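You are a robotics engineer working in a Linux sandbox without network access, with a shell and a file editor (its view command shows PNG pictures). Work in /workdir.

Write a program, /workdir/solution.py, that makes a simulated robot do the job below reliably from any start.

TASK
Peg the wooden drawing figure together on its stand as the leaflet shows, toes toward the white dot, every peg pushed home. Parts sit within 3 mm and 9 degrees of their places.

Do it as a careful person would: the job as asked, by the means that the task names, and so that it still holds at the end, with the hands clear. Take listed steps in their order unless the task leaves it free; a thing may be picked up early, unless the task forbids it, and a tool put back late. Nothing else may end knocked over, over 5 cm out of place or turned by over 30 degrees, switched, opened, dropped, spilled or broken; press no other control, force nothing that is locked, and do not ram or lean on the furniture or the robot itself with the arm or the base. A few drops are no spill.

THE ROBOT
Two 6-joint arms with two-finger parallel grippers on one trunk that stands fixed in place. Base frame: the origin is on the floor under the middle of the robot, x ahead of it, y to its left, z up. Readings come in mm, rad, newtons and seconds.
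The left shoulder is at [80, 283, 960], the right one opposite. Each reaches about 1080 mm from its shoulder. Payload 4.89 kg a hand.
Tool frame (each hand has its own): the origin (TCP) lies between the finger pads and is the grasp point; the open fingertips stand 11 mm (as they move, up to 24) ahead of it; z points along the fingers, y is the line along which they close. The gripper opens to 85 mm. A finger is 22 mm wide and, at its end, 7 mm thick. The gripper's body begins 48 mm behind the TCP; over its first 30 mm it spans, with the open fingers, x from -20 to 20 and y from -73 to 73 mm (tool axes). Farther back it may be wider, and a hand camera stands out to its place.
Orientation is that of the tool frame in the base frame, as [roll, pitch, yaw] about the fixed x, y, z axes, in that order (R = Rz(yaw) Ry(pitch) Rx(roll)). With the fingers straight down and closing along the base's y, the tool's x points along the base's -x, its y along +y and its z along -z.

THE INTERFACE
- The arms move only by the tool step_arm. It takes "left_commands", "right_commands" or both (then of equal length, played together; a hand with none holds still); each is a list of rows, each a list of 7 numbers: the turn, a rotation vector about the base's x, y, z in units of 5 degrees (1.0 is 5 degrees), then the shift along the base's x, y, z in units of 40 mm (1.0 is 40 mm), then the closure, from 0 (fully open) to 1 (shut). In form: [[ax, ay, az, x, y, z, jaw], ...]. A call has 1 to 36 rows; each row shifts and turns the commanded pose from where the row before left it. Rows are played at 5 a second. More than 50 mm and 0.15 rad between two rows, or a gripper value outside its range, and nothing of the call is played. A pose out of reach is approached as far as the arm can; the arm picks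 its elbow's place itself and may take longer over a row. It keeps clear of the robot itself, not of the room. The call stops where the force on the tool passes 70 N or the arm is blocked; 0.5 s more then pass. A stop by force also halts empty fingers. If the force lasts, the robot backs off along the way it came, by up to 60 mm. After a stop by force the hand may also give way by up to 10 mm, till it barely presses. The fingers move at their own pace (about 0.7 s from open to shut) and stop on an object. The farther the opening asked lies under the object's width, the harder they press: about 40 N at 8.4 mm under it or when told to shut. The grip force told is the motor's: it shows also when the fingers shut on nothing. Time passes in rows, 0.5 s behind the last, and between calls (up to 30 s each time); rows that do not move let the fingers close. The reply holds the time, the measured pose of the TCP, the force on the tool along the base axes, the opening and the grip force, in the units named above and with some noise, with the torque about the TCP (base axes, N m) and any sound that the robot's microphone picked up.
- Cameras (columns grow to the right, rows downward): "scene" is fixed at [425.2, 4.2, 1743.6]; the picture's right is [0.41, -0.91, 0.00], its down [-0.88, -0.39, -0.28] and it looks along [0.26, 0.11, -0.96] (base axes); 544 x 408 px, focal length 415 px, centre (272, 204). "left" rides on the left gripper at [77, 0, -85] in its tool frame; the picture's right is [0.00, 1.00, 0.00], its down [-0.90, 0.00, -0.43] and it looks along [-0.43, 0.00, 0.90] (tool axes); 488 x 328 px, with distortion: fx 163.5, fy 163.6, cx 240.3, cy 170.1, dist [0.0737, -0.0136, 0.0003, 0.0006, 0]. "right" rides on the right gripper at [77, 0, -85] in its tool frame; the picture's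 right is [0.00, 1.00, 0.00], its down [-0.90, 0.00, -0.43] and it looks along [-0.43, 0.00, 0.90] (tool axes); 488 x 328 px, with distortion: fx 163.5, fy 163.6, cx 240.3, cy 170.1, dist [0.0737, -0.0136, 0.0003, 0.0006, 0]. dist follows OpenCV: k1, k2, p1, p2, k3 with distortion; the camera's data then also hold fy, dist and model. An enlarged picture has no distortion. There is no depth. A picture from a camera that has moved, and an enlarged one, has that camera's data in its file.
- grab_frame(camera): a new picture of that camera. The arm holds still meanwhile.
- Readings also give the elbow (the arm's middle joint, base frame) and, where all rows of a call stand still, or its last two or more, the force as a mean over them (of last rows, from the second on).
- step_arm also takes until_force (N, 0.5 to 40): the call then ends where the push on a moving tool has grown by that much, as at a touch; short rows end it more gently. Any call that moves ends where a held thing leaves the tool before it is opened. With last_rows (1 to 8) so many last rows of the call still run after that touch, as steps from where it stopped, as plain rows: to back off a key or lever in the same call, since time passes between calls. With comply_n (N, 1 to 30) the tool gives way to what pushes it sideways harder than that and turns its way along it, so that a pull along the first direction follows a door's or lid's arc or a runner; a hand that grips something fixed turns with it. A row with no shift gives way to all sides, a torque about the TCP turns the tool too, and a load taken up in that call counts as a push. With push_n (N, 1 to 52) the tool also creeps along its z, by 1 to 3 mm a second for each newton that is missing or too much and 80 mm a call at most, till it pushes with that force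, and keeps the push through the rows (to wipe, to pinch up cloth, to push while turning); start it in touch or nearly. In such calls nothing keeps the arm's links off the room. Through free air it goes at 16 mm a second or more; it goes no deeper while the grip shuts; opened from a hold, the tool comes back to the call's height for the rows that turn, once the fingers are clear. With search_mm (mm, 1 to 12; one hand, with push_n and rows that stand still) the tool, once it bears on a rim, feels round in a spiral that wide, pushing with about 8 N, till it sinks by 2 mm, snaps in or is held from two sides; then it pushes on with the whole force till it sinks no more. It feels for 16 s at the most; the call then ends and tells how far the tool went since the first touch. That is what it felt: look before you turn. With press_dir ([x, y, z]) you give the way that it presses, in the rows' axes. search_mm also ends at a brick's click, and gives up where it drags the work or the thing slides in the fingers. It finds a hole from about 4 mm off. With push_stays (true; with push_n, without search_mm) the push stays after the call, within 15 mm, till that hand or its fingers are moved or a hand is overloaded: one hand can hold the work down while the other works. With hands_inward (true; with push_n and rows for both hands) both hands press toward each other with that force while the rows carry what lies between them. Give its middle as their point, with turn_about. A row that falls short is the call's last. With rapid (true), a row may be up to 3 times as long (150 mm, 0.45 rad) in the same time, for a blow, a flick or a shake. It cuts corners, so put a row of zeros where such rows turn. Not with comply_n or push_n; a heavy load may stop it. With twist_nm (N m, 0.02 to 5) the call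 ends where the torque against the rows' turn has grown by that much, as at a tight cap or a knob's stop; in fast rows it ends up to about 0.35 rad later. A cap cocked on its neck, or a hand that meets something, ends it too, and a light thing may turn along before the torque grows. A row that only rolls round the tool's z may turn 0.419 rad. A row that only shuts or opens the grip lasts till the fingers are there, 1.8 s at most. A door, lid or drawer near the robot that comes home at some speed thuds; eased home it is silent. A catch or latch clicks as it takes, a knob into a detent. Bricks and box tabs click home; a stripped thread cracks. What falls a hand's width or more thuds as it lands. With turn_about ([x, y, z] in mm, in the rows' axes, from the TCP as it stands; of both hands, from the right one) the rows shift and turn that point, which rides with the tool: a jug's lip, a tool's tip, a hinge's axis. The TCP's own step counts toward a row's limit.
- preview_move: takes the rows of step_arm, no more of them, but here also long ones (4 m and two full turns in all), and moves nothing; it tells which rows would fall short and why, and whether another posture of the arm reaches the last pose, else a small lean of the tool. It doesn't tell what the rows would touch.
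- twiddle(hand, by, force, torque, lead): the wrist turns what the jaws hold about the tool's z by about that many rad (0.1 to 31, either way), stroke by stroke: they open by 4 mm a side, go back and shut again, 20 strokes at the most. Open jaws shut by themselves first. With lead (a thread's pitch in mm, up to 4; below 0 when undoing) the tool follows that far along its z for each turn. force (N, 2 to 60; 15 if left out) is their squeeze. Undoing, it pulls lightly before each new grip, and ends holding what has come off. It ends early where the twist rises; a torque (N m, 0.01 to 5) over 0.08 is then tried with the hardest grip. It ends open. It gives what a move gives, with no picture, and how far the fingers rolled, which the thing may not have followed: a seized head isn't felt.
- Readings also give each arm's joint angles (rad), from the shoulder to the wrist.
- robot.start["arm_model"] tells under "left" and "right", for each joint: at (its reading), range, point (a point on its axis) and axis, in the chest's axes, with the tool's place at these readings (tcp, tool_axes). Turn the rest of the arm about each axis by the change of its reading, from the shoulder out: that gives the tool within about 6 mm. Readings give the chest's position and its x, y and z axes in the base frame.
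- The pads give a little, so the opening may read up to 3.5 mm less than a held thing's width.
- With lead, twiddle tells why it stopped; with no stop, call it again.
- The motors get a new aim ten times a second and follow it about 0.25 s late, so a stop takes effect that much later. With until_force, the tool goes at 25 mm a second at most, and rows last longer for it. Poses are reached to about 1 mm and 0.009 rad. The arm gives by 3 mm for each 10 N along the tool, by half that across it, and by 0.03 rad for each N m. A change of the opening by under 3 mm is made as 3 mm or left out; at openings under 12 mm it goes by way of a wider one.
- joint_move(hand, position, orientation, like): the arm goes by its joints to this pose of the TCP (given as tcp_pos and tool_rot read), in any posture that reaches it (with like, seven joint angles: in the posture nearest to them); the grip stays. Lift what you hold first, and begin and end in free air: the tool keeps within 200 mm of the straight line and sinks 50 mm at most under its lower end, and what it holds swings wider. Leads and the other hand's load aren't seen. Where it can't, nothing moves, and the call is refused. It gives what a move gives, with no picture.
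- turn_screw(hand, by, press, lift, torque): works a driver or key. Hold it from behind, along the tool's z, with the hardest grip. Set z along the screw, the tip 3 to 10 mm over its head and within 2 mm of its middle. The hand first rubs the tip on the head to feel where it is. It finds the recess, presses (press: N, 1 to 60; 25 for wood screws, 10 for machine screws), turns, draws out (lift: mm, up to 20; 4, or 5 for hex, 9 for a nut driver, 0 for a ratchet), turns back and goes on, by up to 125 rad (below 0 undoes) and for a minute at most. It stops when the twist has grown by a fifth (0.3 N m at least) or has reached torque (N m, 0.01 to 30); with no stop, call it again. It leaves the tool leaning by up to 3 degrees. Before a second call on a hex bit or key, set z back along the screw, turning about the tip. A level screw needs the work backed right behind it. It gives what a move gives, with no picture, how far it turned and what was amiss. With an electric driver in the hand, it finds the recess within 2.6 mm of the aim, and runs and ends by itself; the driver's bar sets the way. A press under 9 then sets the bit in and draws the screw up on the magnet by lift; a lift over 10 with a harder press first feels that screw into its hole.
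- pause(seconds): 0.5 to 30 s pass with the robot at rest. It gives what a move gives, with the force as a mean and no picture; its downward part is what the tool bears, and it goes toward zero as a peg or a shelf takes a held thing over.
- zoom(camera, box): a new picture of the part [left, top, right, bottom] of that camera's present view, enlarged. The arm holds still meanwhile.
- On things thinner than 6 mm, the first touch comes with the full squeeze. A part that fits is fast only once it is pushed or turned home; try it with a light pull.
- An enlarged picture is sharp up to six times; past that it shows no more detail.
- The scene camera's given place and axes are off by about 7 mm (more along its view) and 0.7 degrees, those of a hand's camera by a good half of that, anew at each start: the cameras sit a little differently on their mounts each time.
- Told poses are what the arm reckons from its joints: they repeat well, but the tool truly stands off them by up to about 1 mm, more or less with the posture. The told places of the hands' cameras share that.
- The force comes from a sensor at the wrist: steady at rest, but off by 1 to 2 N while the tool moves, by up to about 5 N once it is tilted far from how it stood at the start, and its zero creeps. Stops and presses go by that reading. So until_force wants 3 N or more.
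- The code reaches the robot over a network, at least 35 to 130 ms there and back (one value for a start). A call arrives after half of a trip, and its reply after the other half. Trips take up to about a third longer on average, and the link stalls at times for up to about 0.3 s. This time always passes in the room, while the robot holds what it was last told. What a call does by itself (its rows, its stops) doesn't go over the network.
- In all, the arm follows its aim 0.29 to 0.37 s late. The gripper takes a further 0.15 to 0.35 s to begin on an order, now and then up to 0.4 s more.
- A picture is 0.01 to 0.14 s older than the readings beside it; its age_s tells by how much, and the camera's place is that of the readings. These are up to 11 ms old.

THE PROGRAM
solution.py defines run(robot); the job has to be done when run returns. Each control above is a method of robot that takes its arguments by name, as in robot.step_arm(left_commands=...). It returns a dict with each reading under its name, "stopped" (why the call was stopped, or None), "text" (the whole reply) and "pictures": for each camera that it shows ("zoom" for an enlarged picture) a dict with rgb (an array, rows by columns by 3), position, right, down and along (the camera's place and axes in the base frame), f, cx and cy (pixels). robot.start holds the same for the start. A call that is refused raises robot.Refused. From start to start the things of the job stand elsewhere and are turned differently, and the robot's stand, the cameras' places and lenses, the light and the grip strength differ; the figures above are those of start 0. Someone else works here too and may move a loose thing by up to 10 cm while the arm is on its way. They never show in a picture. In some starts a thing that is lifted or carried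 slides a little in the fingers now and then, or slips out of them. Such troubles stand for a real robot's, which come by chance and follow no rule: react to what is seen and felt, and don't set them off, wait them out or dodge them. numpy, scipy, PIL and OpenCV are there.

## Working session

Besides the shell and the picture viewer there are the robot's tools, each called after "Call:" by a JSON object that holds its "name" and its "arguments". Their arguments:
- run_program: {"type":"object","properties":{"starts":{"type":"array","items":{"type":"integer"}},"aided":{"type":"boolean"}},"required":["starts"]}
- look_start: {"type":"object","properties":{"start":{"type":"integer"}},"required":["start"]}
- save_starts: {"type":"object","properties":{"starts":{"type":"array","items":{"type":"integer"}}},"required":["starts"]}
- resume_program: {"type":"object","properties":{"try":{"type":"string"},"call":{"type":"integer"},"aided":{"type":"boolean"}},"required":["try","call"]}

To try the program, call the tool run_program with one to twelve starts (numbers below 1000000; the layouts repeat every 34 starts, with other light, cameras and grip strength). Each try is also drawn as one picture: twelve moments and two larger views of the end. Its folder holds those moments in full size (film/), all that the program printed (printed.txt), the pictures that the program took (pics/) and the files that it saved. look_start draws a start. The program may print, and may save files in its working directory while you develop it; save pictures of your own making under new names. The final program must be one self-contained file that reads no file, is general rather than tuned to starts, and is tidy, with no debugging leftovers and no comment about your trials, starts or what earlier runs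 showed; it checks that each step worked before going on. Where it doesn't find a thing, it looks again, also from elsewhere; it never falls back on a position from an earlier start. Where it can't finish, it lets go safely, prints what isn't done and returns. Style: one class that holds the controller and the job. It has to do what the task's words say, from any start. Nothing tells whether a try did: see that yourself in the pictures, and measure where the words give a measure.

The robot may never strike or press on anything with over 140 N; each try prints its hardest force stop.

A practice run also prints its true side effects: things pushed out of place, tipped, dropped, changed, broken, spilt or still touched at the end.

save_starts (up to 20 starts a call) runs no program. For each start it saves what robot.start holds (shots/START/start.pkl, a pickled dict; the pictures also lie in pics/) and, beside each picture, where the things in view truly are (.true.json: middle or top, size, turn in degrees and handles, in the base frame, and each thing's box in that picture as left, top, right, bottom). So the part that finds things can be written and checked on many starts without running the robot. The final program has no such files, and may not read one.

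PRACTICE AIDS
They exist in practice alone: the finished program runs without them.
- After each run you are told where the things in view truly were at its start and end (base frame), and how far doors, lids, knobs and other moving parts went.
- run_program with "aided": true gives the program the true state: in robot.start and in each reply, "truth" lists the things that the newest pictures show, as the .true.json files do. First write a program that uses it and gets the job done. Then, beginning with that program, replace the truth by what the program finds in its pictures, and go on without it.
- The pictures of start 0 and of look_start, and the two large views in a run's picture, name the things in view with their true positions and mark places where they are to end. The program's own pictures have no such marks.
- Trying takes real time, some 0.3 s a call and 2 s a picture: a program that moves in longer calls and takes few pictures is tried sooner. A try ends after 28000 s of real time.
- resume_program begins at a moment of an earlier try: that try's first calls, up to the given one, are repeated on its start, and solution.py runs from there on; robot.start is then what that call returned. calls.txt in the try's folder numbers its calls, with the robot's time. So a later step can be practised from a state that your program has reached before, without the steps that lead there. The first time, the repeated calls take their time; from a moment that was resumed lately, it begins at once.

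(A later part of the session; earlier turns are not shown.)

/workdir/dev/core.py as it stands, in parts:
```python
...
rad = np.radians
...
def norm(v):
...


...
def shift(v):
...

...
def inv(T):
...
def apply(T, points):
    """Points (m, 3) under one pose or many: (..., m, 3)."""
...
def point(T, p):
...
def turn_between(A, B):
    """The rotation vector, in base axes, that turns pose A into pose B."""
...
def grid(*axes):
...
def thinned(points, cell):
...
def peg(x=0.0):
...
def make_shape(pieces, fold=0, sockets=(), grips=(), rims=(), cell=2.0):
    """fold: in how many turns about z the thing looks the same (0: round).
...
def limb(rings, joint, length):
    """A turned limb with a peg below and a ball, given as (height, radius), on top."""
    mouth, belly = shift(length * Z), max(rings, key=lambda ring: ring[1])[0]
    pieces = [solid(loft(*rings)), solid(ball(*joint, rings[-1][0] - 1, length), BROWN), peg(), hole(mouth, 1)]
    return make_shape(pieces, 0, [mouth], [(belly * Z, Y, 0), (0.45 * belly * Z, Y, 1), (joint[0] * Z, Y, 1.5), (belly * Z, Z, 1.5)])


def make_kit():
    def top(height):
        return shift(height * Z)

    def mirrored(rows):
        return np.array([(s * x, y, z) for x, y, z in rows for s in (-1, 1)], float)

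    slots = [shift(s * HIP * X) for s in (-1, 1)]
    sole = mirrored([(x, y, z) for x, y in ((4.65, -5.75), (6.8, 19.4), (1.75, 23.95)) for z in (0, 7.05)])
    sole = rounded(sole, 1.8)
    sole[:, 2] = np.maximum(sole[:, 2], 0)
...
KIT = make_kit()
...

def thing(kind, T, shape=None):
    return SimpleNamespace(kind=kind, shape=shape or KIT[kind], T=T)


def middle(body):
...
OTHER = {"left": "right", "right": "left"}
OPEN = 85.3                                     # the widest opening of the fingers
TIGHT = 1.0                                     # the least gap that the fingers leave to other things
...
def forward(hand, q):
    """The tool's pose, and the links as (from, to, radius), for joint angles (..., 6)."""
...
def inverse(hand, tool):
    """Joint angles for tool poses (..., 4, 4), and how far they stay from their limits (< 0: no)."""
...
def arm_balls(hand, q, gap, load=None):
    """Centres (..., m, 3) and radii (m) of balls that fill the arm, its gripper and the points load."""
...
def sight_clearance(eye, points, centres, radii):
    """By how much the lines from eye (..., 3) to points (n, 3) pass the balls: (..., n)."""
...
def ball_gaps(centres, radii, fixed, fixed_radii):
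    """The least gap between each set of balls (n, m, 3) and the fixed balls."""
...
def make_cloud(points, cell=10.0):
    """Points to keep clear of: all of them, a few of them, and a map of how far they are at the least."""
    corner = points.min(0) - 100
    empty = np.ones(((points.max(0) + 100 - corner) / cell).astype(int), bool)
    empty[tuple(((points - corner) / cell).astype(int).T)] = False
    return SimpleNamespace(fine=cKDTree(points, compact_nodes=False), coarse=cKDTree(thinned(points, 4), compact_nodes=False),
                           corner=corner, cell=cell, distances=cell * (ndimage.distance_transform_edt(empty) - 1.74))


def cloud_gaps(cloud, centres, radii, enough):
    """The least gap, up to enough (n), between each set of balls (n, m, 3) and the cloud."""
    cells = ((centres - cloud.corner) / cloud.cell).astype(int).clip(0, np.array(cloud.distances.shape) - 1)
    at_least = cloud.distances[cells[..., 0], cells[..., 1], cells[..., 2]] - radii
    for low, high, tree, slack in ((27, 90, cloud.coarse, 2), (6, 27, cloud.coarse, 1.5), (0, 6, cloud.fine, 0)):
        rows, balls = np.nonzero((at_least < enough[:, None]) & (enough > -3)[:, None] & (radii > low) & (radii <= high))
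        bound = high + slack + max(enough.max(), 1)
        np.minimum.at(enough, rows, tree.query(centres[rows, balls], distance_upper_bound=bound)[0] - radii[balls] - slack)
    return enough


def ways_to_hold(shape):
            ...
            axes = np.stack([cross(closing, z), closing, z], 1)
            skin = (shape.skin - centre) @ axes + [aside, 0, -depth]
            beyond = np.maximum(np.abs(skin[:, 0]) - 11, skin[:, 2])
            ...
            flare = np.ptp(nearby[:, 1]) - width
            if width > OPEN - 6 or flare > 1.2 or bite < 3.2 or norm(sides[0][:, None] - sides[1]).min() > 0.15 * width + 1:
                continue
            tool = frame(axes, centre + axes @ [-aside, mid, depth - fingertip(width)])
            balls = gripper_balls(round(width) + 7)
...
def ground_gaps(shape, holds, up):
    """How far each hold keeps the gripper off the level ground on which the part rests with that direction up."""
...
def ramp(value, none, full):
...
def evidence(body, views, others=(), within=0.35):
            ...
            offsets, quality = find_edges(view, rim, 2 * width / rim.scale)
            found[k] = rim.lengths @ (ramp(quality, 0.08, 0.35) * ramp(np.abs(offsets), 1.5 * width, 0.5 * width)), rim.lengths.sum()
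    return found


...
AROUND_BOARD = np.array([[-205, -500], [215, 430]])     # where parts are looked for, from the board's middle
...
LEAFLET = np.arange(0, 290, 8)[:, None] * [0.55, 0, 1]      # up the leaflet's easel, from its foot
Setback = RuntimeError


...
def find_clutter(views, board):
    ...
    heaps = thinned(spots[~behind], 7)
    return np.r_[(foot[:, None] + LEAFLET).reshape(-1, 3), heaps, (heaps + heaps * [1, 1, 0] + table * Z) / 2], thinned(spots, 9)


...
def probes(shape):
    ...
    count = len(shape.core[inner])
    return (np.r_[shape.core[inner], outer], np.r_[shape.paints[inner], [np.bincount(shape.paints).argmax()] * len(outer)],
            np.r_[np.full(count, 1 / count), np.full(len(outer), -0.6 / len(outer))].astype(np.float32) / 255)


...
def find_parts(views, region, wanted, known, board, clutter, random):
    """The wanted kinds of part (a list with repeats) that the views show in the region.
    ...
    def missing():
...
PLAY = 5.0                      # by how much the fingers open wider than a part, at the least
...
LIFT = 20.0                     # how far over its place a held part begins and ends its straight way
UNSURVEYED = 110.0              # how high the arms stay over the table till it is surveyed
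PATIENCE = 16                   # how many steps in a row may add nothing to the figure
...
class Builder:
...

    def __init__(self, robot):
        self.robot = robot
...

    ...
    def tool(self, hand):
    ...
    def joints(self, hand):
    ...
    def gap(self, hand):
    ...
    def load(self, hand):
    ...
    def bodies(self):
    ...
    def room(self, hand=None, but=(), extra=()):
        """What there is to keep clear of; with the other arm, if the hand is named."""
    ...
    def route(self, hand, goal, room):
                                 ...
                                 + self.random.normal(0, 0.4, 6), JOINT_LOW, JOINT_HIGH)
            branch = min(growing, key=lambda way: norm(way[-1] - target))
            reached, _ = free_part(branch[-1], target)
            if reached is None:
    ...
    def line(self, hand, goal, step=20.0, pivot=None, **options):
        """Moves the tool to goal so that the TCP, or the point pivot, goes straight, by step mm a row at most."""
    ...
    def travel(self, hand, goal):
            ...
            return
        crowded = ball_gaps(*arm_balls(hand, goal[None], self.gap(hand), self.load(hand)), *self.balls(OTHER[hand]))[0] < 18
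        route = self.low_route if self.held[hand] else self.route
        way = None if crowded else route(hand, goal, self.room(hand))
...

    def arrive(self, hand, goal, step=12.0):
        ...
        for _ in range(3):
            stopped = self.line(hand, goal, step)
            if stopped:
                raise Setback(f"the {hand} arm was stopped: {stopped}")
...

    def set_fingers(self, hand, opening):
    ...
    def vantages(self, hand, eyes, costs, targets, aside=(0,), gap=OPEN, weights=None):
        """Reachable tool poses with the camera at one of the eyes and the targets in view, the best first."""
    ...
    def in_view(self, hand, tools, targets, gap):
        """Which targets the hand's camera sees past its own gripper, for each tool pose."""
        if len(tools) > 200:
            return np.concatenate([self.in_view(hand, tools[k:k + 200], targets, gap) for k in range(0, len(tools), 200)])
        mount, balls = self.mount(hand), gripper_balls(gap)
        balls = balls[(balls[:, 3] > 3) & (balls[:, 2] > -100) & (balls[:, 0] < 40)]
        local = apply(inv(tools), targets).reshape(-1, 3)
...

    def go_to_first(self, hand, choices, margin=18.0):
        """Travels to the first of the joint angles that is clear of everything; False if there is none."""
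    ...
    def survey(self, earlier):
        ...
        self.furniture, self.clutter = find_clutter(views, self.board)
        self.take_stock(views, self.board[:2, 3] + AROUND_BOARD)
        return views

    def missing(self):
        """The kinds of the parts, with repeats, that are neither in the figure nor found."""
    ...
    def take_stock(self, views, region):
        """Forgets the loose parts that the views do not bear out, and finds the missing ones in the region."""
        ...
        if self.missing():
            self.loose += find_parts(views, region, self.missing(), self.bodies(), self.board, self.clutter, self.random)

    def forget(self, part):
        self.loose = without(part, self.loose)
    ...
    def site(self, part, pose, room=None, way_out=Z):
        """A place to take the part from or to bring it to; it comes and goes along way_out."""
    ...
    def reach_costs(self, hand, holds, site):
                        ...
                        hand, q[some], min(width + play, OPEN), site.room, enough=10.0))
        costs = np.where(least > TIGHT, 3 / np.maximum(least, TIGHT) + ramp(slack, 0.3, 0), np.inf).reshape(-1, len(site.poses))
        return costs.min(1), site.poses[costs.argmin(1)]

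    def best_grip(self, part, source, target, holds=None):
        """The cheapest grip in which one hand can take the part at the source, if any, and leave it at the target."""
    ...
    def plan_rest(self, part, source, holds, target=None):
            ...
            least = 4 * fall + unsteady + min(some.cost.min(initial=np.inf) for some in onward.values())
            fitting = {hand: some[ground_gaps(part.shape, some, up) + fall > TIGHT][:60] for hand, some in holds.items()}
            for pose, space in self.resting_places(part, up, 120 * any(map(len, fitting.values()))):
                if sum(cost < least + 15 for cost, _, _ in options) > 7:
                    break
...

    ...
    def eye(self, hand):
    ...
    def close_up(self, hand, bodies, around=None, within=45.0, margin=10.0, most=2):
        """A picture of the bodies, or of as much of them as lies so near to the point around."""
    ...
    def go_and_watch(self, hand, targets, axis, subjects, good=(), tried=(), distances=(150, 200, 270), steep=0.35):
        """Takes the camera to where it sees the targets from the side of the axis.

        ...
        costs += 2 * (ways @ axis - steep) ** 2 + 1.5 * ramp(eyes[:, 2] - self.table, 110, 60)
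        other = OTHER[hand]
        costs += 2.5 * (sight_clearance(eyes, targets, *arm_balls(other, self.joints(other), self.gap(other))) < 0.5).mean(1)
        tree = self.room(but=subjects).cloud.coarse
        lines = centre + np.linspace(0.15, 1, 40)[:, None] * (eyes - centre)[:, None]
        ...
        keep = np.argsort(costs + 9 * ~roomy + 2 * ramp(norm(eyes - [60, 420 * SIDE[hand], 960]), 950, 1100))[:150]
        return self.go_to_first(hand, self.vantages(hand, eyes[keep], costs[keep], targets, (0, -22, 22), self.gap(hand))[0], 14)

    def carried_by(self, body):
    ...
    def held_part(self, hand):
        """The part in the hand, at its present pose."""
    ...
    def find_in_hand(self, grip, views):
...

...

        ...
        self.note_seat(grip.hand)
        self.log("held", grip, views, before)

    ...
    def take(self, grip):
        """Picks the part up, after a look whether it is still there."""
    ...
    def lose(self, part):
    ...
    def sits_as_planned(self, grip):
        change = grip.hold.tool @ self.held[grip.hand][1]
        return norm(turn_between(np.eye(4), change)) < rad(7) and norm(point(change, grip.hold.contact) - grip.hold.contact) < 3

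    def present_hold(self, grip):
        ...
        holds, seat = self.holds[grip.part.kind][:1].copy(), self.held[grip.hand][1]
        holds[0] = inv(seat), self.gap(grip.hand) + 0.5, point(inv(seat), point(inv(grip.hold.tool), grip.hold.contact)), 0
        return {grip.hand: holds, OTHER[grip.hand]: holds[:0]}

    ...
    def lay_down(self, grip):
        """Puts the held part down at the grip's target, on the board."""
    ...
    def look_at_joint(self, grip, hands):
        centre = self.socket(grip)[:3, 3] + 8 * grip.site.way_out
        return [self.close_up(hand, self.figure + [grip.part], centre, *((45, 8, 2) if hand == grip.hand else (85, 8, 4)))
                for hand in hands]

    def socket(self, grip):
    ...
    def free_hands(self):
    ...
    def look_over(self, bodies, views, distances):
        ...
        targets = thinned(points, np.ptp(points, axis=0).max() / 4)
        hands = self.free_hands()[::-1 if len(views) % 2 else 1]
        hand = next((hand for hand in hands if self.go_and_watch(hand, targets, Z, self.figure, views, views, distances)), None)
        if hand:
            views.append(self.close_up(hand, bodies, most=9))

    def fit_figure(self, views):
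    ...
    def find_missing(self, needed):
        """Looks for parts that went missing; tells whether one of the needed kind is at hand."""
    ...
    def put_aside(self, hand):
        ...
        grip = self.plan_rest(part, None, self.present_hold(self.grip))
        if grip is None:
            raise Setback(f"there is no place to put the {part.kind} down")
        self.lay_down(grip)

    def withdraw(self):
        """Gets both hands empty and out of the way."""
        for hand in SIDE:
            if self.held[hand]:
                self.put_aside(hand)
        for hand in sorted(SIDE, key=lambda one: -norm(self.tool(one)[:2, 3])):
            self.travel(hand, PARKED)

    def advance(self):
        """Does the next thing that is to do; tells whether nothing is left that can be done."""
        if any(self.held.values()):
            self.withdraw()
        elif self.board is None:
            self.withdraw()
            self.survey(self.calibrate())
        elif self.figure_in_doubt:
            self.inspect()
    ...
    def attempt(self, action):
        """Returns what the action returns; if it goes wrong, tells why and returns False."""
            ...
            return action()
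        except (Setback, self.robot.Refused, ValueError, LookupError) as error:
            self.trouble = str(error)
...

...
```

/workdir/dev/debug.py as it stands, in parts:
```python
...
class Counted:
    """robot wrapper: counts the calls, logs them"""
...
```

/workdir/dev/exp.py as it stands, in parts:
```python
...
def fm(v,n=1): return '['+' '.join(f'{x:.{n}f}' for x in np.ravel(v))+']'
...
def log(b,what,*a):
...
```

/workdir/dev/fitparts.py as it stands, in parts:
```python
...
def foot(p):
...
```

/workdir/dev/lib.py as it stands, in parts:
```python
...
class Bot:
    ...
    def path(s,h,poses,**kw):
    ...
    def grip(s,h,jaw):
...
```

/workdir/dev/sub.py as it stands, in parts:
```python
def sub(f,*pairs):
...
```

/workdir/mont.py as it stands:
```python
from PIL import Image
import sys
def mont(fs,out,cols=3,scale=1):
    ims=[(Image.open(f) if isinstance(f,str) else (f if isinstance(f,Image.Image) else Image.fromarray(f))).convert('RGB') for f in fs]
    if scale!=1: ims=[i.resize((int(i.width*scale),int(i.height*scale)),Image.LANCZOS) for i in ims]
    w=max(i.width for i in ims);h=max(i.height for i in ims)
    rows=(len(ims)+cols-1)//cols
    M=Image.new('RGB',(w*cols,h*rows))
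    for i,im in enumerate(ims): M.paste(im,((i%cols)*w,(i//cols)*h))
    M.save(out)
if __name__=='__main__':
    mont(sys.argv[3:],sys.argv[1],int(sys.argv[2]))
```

```bash
cd /workdir; grep -l "passed its limit" runs/02[5-9]_*/log.txt; grep -B6 -A6 "passed its limit" runs/02[5-9]_*/log.txt | cut -c1-220; grep -l "no place to put" runs/02[5-9]_*/log.txt; grep -B4 -A4 "fell short" runs/02[89]_*/log.txt | cut -c1-200
```

```text
runs/027_start36/log.txt
runs/027_start36/log.txt-2781 t3358   depth [-0.2 0.5 -0.1 -0.4 -0.5 0.9] [-1.2 1.2 2.8]
runs/027_start36/log.txt-2789 t3362   depth [-0.3 0.1 -0.1 -0.2 -0.6 0.7] [-2.0 0.4 6.4]
runs/027_start36/log.txt-2798 t3369   seat [-0.8 0.2 -0.1 0.1 -0.4 0.1] 0.72 -4.04
runs/027_start36/log.txt-2798 t3369 GRIP shin at[635 -59 776] t0>0 l15/w16/d17/x-0=0.8
runs/027_start36/log.txt-2804 t3383   look 0.92 [0.1 0.3 0.0 0.2 -0.3 0.0]
runs/027_start36/log.txt-2818 t3405   held 0.83 [0.8 0.2 0.0 -0.4 0.0 -0.3] gap 15.1
runs/027_start36/log.txt:2820 t3409   SETBACK RuntimeError the left arm was stopped: stopped in row 4 (left hand): the force on the tool passed its limit at 76 N (the re
runs/027_start36/log.txt-2823 t3410   held 0.86 [2.1 0.3 -0.0 -0.3 1.2 0.1] gap 14.8
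runs/027_start36/log.txt-2827 t3421   held 0.82 [-1.6 -0.0 -0.1 0.1 -0.6 0.2] gap 14.8
runs/025_start19/log.txt
runs/028_start49/log.txt-1100 t1320   square -1.05
runs/028_start49/log.txt-1108 t1324   depth [0.3 -1.1 1.6 -0.1 0.1 0.2] [-1.1 0.3 1.2]
runs/028_start49/log.txt-1117 t1330   seat [-1.5 1.7 1.0 0.0 0.2 0.3] 0.9 -0.2
runs/028_start49/log.txt-1117 t1330 GRIP forearm at[665 381 763] t0>30 l0/w12/d10/x-0=1.4
runs/028_start49/log.txt:1120 t1346   SETBACK RuntimeError the left arm fell short of its goal
runs/028_start49/log.txt-1120 t1346 GRIP forearm at[665 381 763] t0>30 l0/w12/d10/x-0=1.4
runs/028_start49/log.txt-1124 t1358   look 0.91 [0.0 -0.1 0.1 0.3 -0.3 -0.0]
runs/028_start49/log.txt-1138 t1380   held 0.57 [0.2 -1.4 -0.1 0.5 0.2 -0.6] gap 11.9
runs/028_start49/log.txt-1149 t1392   sight [-0.6 1.4 0.3 -1.3 -1.1 17.8] [48 70 30 40] [70 96 121 126]
--
runs/029_start42/log.txt-759 t1015   sight [1.1 0.0 0.0 0.4 0.9 18.1] [72 79 37 50] [43 64 52 63]
runs/029_start42/log.txt-770 t1022   depth [0.1 -0.2 0.1 0.1 -0.0 -0.0] [0.1 -0.3 1.9]
runs/029_start42/log.txt-779 t1028   seat [-0.0 -0.1 0.2 0.0 0.0 0.1] 0.85 -3.66
runs/029_start42/log.txt-779 t1028 GRIP beret at[913 80 754] t0>0 l15/w35/d5/x0=1.4
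runs/029_start42/log.txt:780 t1035   SETBACK RuntimeError the right arm fell short of its goal
runs/029_start42/log.txt-780 t1035 GRIP beret at[913 80 754] t0>0 l15/w35/d5/x0=1.4
runs/029_start42/log.txt-787 t1048   look 0.92 [0.2 0.3 -0.0 0.1 -0.4 0.3]
runs/029_start42/log.txt-801 t1070   held 0.81 [0.4 -1.2 -0.0 -0.4 -0.2 -0.3] gap 34.0
runs/029_start42/log.txt-812 t1078   sight [-0.3 0.1 -0.2 -0.3 0.1 17.5] [72 84 33 40] [73 87 91 97]
```

```bash
cd /workdir/dev; mkdir -p bak029; cp p[1-9]_*.py core.py bak029/; python - <<'E'
from sub import *
sub('p1_geometry.py',
('''    return make_shape(pieces, 0, [mouth], [(belly * Z, Y, 0), (0.45 * belly * Z, Y, 1), (joint[0] * Z, Y, 1.5), (belly * Z, Z, 1.5)])
''','''    grips = [(belly * Z, Y, 0), (0.45 * belly * Z, Y, 1), (joint[0] * Z, Y, 1.5), (belly * Z, Z, 1.5)]
    return make_shape(pieces, 0, [mouth], grips)
'''),
('''def make_kit():
''','''def make_kit():
    """The shapes of the stand, a rack and the figure's parts; a part's origin is at the root of its peg."""
'''),
('''def thing(kind, T, shape=None):
    return SimpleNamespace(kind=kind, shape=shape or KIT[kind], T=T)
''','''def thing(kind, T):
    return SimpleNamespace(kind=kind, shape=KIT[kind], T=T)
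'''))
sub('p2_arm.py',
('''    return SimpleNamespace(fine=cKDTree(points, compact_nodes=False), coarse=cKDTree(thinned(points, 4), compact_nodes=False),
                           corner=corner, cell=cell, distances=cell * (ndimage.distance_transform_edt(empty) - 1.74))
''','''    return SimpleNamespace(fine=cKDTree(points, compact_nodes=False),
                           coarse=cKDTree(thinned(points, 4), compact_nodes=False),
                           corner=corner, cell=cell, distances=cell * (ndimage.distance_transform_edt(empty) - 1.74))
'''),
('''        rows, balls = np.nonzero((at_least < enough[:, None]) & (enough > -3)[:, None] & (radii > low) & (radii <= high))
        bound = high + slack + max(enough.max(), 1)
        np.minimum.at(enough, rows, tree.query(centres[rows, balls], distance_upper_bound=bound)[0] - radii[balls] - slack)
''','''        sized = (radii > low) & (radii <= high)
        rows, balls = np.nonzero((at_least < enough[:, None]) & (enough > -3)[:, None] & sized)
        distances = tree.query(centres[rows, balls], distance_upper_bound=high + slack + max(enough.max(), 1))[0]
        np.minimum.at(enough, rows, distances - radii[balls] - slack)
'''),
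('''            if width > OPEN - 6 or flare > 1.2 or bite < 3.2 or norm(sides[0][:, None] - sides[1]).min() > 0.15 * width + 1:
''','''            askew = norm(sides[0][:, None] - sides[1]).min() > 0.15 * width + 1
            if width > OPEN - 6 or flare > 1.2 or bite < 3.2 or askew:
'''))
sub('p3_vision.py',
('''            found[k] = rim.lengths @ (ramp(quality, 0.08, 0.35) * ramp(np.abs(offsets), 1.5 * width, 0.5 * width)), rim.lengths.sum()
''','''            borne_out = ramp(quality, 0.08, 0.35) * ramp(np.abs(offsets), 1.5 * width, 0.5 * width)
            found[k] = rim.lengths @ borne_out, rim.lengths.sum()
'''))
sub('p4_survey.py',
('''    return np.r_[(foot[:, None] + LEAFLET).reshape(-1, 3), heaps, (heaps + heaps * [1, 1, 0] + table * Z) / 2], thinned(spots, 9)
''','''    flanks = (heaps + heaps * [1, 1, 0] + table * Z) / 2
    return np.r_[(foot[:, None] + LEAFLET).reshape(-1, 3), heaps, flanks], thinned(spots, 9)
'''),
('''    return (np.r_[shape.core[inner], outer], np.r_[shape.paints[inner], [np.bincount(shape.paints).argmax()] * len(outer)],
''','''    return (np.r_[shape.core[inner], outer],
            np.r_[shape.paints[inner], [np.bincount(shape.paints).argmax()] * len(outer)],
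'''),
('''Setback = RuntimeError
''','''Setback = RuntimeError                          # a step did not work; the job goes on from what is seen then
'''))
sub('p5_robot.py',
('''        crowded = ball_gaps(*arm_balls(hand, goal[None], self.gap(hand), self.load(hand)), *self.balls(OTHER[hand]))[0] < 18
''','''        at_goal = arm_balls(hand, goal[None], self.gap(hand), self.load(hand))
        crowded = ball_gaps(*at_goal, *self.balls(OTHER[hand]))[0] < 18
'''),
('''            return np.concatenate([self.in_view(hand, tools[k:k + 200], targets, gap) for k in range(0, len(tools), 200)])
''','''            return np.concatenate([self.in_view(hand, tools[k:k + 200], targets, gap)
                                   for k in range(0, len(tools), 200)])
'''),
('''            self.loose += find_parts(views, region, self.missing(), self.bodies(), self.board, self.clutter, self.random)
''','''            self.loose += find_parts(views, region, self.missing(), self.bodies(), self.board, self.clutter,
                                     self.random)
'''),
('''            stopped = self.line(hand, goal, step)
''','''            stopped = self.line(hand, goal, step, until_force=15)
'''),
('''            branch = min(growing, key=lambda way: norm(way[-1] - target))
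''','''            if forward(hand, target)[0][0, 3] < AHEAD:
                continue
            branch = min(growing, key=lambda way: norm(way[-1] - target))
'''),
('''UNSURVEYED = 110.0 ''','''AHEAD = 330.0                   # how far ahead of the trunk's middle a hand stays on a way round
UNSURVEYED = 110.0 '''),
('''        self.take_stock(views, self.board[:2, 3] + AROUND_BOARD)
        return views
''','''        self.take_stock(views, self.board[:2, 3] + AROUND_BOARD)
'''))
sub('p6_plan.py',
('''        costs = np.where(least > TIGHT, 3 / np.maximum(least, TIGHT) + ramp(slack, 0.3, 0), np.inf).reshape(-1, len(site.poses))
''','''        costs = np.where(least > TIGHT, 3 / np.maximum(least, TIGHT) + ramp(slack, 0.3, 0), np.inf)
        costs = costs.reshape(-1, len(site.poses))
'''),
('''            fitting = {hand: some[ground_gaps(part.shape, some, up) + fall > TIGHT][:60] for hand, some in holds.items()}
''','''            fitting = {hand: some[ground_gaps(part.shape, some, up) + fall > TIGHT][:60]
                       for hand, some in holds.items()}
'''))
sub('p7_job.py',
('''        other = OTHER[hand]
        costs += 2.5 * (sight_clearance(eyes, targets, *arm_balls(other, self.joints(other), self.gap(other))) < 0.5).mean(1)
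''','''        other_arm = arm_balls(OTHER[hand], self.joints(OTHER[hand]), self.gap(OTHER[hand]))
        costs += 2.5 * (sight_clearance(eyes, targets, *other_arm) < 0.5).mean(1)
'''),
('''        return self.go_to_first(hand, self.vantages(hand, eyes[keep], costs[keep], targets, (0, -22, 22), self.gap(hand))[0], 14)
''','''        choices = self.vantages(hand, eyes[keep], costs[keep], targets, (0, -22, 22), self.gap(hand))[0]
        return self.go_to_first(hand, choices, 14)
'''),
('''        change = grip.hold.tool @ self.held[grip.hand][1]
        return norm(turn_between(np.eye(4), change)) < rad(7) and norm(point(change, grip.hold.contact) - grip.hold.contact) < 3
''','''        change, contact = grip.hold.tool @ self.held[grip.hand][1], grip.hold.contact
        return norm(turn_between(np.eye(4), change)) < rad(7) and norm(point(change, contact) - contact) < 3
'''),
('''        holds[0] = inv(seat), self.gap(grip.hand) + 0.5, point(inv(seat), point(inv(grip.hold.tool), grip.hold.contact)), 0
''','''        contact = point(inv(seat), point(inv(grip.hold.tool), grip.hold.contact))
        holds[0] = inv(seat), self.gap(grip.hand) + 0.5, contact, 0
'''),
('''        return [self.close_up(hand, self.figure + [grip.part], centre, *((45, 8, 2) if hand == grip.hand else (85, 8, 4)))
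                for hand in hands]
''','''        framing = {grip.hand: (45, 8, 2), OTHER[grip.hand]: (85, 8, 4)}
        return [self.close_up(hand, self.figure + [grip.part], centre, *framing[hand]) for hand in hands]
'''),
('''        hands = self.free_hands()[::-1 if len(views) % 2 else 1]
        hand = next((hand for hand in hands if self.go_and_watch(hand, targets, Z, self.figure, views, views, distances)), None)
        if hand:
            views.append(self.close_up(hand, bodies, most=9))
''','''        for hand in self.free_hands()[::-1 if len(views) % 2 else 1]:
            if self.go_and_watch(hand, targets, Z, self.figure, views, views, distances):
                views.append(self.close_up(hand, bodies, most=9))
                break
'''),
('''        if grip is None:
            raise Setback(f"there is no place to put the {part.kind} down")
        self.lay_down(grip)
''','''        if grip is None:
            self.set_down(hand)
        else:
            self.lay_down(grip)

    def set_down(self, hand):
        """Lowers the held part, turned as it is, onto a free spot of the board, and lets go at the touch."""
        part = self.held_part(hand)
        spots = apply(self.board, grid(range(-100, 101, 20), range(-320, 321, 20), [0]))
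        spots = spots[np.argsort(-self.room().cloud.coarse.query(spots)[0])]
        q, slack = inverse(hand, shift(spots + 100 * Z - middle(part)) @ self.tool(hand))
        if not self.go_to_first(hand, q[slack > 0.1], 8):
            raise Setback(f"there is no place to put the {part.kind} down")
        self.line(hand, shift(-100 * Z) @ self.tool(hand), 3, until_force=4)
        self.held_part(hand)
        self.set_fingers(hand, self.gap(hand) + 2 * PLAY)
        self.held[hand] = None
        self.lose(part)
        self.line(hand, shift(3 * LIFT * Z) @ self.tool(hand), 6)
'''),
('''        except (Setback, self.robot.Refused, ValueError, LookupError) as error:''',
 '''        except (Setback, self.robot.Refused, ValueError, LookupError, cv2.error) as error:'''))
E
grep -n "thing(" p[1-9]_*.py | grep -v "def thing" | cut -c1-150
cat > final.py <<'E'
"""core.py minus the log lines -> ../solution.py (or argv[1])"""
import re,sys,ast
s=open('/workdir/dev/core.py').read()
s=re.sub(r'^ *self\.log\(.*\n','',s,flags=re.M)
assert 'self.log' not in s
open(sys.argv[1] if len(sys.argv)>1 else '/workdir/solution.py','w').write(s)
t=ast.parse(s)
names=[n.id for n in ast.walk(t) if isinstance(n,ast.Name) and isinstance(n.ctx,ast.Load)]+[n.attr for n in ast.walk(t) if isinstance(n,ast.Attribute) and isinstance(n.ctx,ast.Load)]
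for n in ast.walk(t):
    if isinstance(n,ast.FunctionDef):
        if n.name not in names and n.name not in('run','__init__'): print('unused def',n.name)
        loads={m.id for m in ast.walk(n) if isinstance(m,ast.Name) and isinstance(m.ctx,ast.Load)}
        for v in {m.id for m in ast.walk(n) if isinstance(m,ast.Name) and isinstance(m.ctx,ast.Store)}|{a.arg for a in n.args.args}:
            if v not in loads and v not in('_','self'): print('unused local',n.name,v)
    if isinstance(n,ast.Attribute) and isinstance(n.ctx,ast.Store) and n.attr not in names: print('unused attr',n.attr)
for n in t.body:
    if isinstance(n,ast.Assign):
        for m in ast.walk(n):
            if isinstance(m,ast.Name) and isinstance(m.ctx,ast.Store) and m.id not in names: print('unused global',m.id)
    if isinstance(n,(ast.Import,ast.ImportFrom)):
        for a in n.names:
            if (a.asname or a.name) not in names: print('unused import',a.name)
print(len(s.splitlines()),'lines, longest',max(map(len,s.splitlines())))
E
sh build.sh; python final.py /tmp/sol.py; grep -n "self.log" core.py | wc -l; grep -n -A1 "self.log" core.py | grep -v "self.log" | grep -E '^\d*' | head -0
```

```text
p3_vision.py:242:    stand = thing("stand", shift(np.append(region[0] + centre * cell, height)) @ spin((dot - np.pi / 2) * Z))
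p4_survey.py:56:    racks = [thing("rack", best[1] @ shift(place)) for place in RACK_PLACES]
p4_survey.py:172:                found.append(thing(kind, shift(places[place]) @ turns[turn]))
p4_survey.py:238:                rivals.append(thing(part.kind, part.T))
p5_robot.py:384:        self.stand = thing("stand", shift(rough[:3]) @ spin(np.arctan2(-toes[0], toes[1]) * Z))
p6_plan.py:230:                beside = self.site(twin, other, self.room(but=parts, extra=[thing(kind, socket)]), other[:3, 2])
2413 lines, longest 120
21grep: warning: stray \ before d
```

```bash
cd /workdir; cat > solution.py <<'E'
import sys, os; sys.path.insert(0,'/workdir/dev')
from exp import *
KINDS={39:['thigh','head','hand'],40:['foot','chest','forearm']}
class T(Builder):
    def one(self,kind):
        part=[p for p in self.loose if p.kind==kind][0]
        src=self.site(part,part.T)
        g=self.best_grip(part,src,src); self.log('grip',g); self.take(g)
        self.set_down(g.hand); self.find_missing(kind)
        self.log('FOUND',[(p.kind,fm(middle(p),0)) for p in self.loose if p.kind==kind])
def run(robot):
    s=int(os.getcwd().split('start')[-1])
    b=T(Counted(robot)); b.advance()
    for kind in KINDS[s]:
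        b.attempt(lambda:b.one(kind)); b.attempt(b.withdraw)
E
```

```text
(no output)
```

Call:
{"name": "run_program", "arguments": {"starts": [39,40], "aided": true}}

```text
start 39: the program ran to its end; ended at 452 s after 412 calls; force stops 0; side effects: none; picture: runs/030_start39/film.png
truly, at the start (base frame, mm): figure stand middle [825.0, 50.0, 748.0], turned -58.0 degrees; wooden foot middle [828.0, 177.0, 746.0], turned 83.0 degrees; wooden shin middle [690.0, 313.0, 772.0], turned -90.0 degrees; wooden thigh middle [661.0, 353.0, 747.0], turned -74.0 degrees; wooden foot middle [904.0, -81.0, 753.0], turned -27.0 degrees; wooden shin middle [880.0, -313.0, 772.0], turned -90.0 degrees; wooden thigh middle [667.0, -367.0, 747.0], turned -59.0 degrees; wooden pelvis middle [702.0, 157.0, 759.0], turned -4.0 degrees; waist ball middle [734.0, -323.0, 752.0], turned -75.0 degrees; wooden chest middle [591.0, -337.0, 743.0], turned -180.0 degrees; wooden neck middle [705.0, -10.0, 750.0], turned -79.0 degrees; wooden head middle [616.0, -14.0, 758.0], turned 33.0 degrees; red beret middle [682.0, 94.0, 749.0], turned 43.0 degrees; wooden upper arm middle [808.0, 212.0, 764.0], turned 17.0 degrees; wooden forearm middle [845.0, 306.0, 760.0], turned 75.0 degrees; wooden hand middle [690.0, 235.0, 758.0], turned -90.0 degrees
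truly, at the end (base frame, mm): figure stand middle [825.0, 50.0, 748.0], turned -58.0 degrees; wooden foot middle [828.0, 177.0, 746.0], turned 83.0 degrees; wooden shin middle [690.0, 313.0, 772.0], turned -90.0 degrees; wooden thigh middle [763.0, -59.0, 747.0], turned -75.0 degrees; wooden foot middle [904.0, -81.0, 753.0], turned -27.0 degrees; wooden shin middle [880.0, -313.0, 772.0], turned -90.0 degrees; wooden thigh middle [667.0, -367.0, 747.0], turned -59.0 degrees; wooden pelvis middle [702.0, 157.0, 759.0], turned -4.0 degrees; waist ball middle [734.0, -323.0, 752.0], turned -75.0 degrees; wooden chest middle [591.0, -337.0, 743.0], turned -180.0 degrees; wooden neck middle [705.0, -10.0, 750.0], turned -79.0 degrees; wooden head middle [698.0, -80.0, 749.0], turned 138.0 degrees; red beret middle [682.0, 94.0, 749.0], turned 43.0 degrees; wooden upper arm middle [808.0, 212.0, 764.0], turned 17.0 degrees; wooden forearm middle [845.0, 306.0, 760.0], turned 75.0 degrees; wooden hand middle [690.0, 235.0, 758.0], turned -90.0 degrees

start 40: the program ran to its end; ended at 495 s after 417 calls; force stops 0; side effects: none; picture: runs/030_start40/film.png
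truly, at the start (base frame, mm): figure stand middle [851.0, 99.0, 748.0], turned -90.0 degrees; wooden foot middle [883.0, 276.0, 753.0], turned 125.0 degrees; wooden shin middle [735.0, 412.0, 772.0], turned -90.0 degrees; wooden thigh middle [890.0, 405.0, 747.0], turned 177.0 degrees; wooden foot middle [694.0, 98.0, 753.0], turned 93.0 degrees; wooden shin middle [927.0, -214.0, 772.0], turned -90.0 degrees; wooden thigh middle [696.0, -197.0, 747.0], turned 6.0 degrees; wooden pelvis middle [736.0, 213.0, 757.0], turned 166.0 degrees; waist ball middle [882.0, -135.0, 752.0], turned -44.0 degrees; wooden chest middle [965.0, -30.0, 767.0], turned 85.0 degrees; wooden neck middle [967.0, 87.0, 750.0], turned -12.0 degrees; wooden head middle [664.0, 165.0, 758.0], turned -109.0 degrees; red beret middle [897.0, 209.0, 749.0], turned -46.0 degrees; wooden upper arm middle [753.0, 139.0, 764.0], turned 145.0 degrees; wooden forearm middle [894.0, 459.0, 760.0], turned 169.0 degrees; wooden hand middle [735.0, 334.0, 758.0], turned -90.0 degrees
truly, at the end (base frame, mm): figure stand middle [851.0, 99.0, 748.0], turned -90.0 degrees; wooden foot middle [743.0, 40.0, 753.0], turned 126.0 degrees; wooden shin middle [735.0, 412.0, 772.0], turned -90.0 degrees; wooden thigh middle [890.0, 405.0, 747.0], turned 177.0 degrees; wooden foot middle [694.0, 98.0, 753.0], turned 93.0 degrees; wooden shin middle [927.0, -214.0, 772.0], turned -90.0 degrees; wooden thigh middle [696.0, -197.0, 747.0], turned 6.0 degrees; wooden pelvis middle [736.0, 213.0, 757.0], turned 166.0 degrees; waist ball middle [882.0, -135.0, 752.0], turned -44.0 degrees; wooden chest middle [951.0, 4.0, 751.0], turned 45.0 degrees; wooden neck middle [967.0, 87.0, 750.0], turned -12.0 degrees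; wooden head middle [664.0, 165.0, 758.0], turned -109.0 degrees; red beret middle [897.0, 209.0, 749.0], turned -46.0 degrees; wooden upper arm middle [753.0, 139.0, 764.0], turned 145.0 degrees; wooden forearm middle [780.0, 0.0, 760.0], turned 169.0 degrees; wooden hand middle [735.0, 334.0, 758.0], turned -90.0 degrees
```

```bash
cd /workdir; python dev/final.py; grep -n -E "open\(|pickle|truth|import " solution.py; cd /tmp && python -c "
import sys,time; sys.path.insert(0,'/workdir'); t=time.time(); import solution; print('import ok',round(time.time()-t,1))"; cp /workdir/solution.py /workdir/dev/sol_031.py
```

```text
2413 lines, longest 120
2:import functools
3:import itertools
4:from types import SimpleNamespace
6:import cv2
7:import numpy as np
8:from scipy import ndimage, sparse
9:from scipy.spatial import ConvexHull, cKDTree
10:from scipy.spatial.transform import Rotation
import ok 0.9
```

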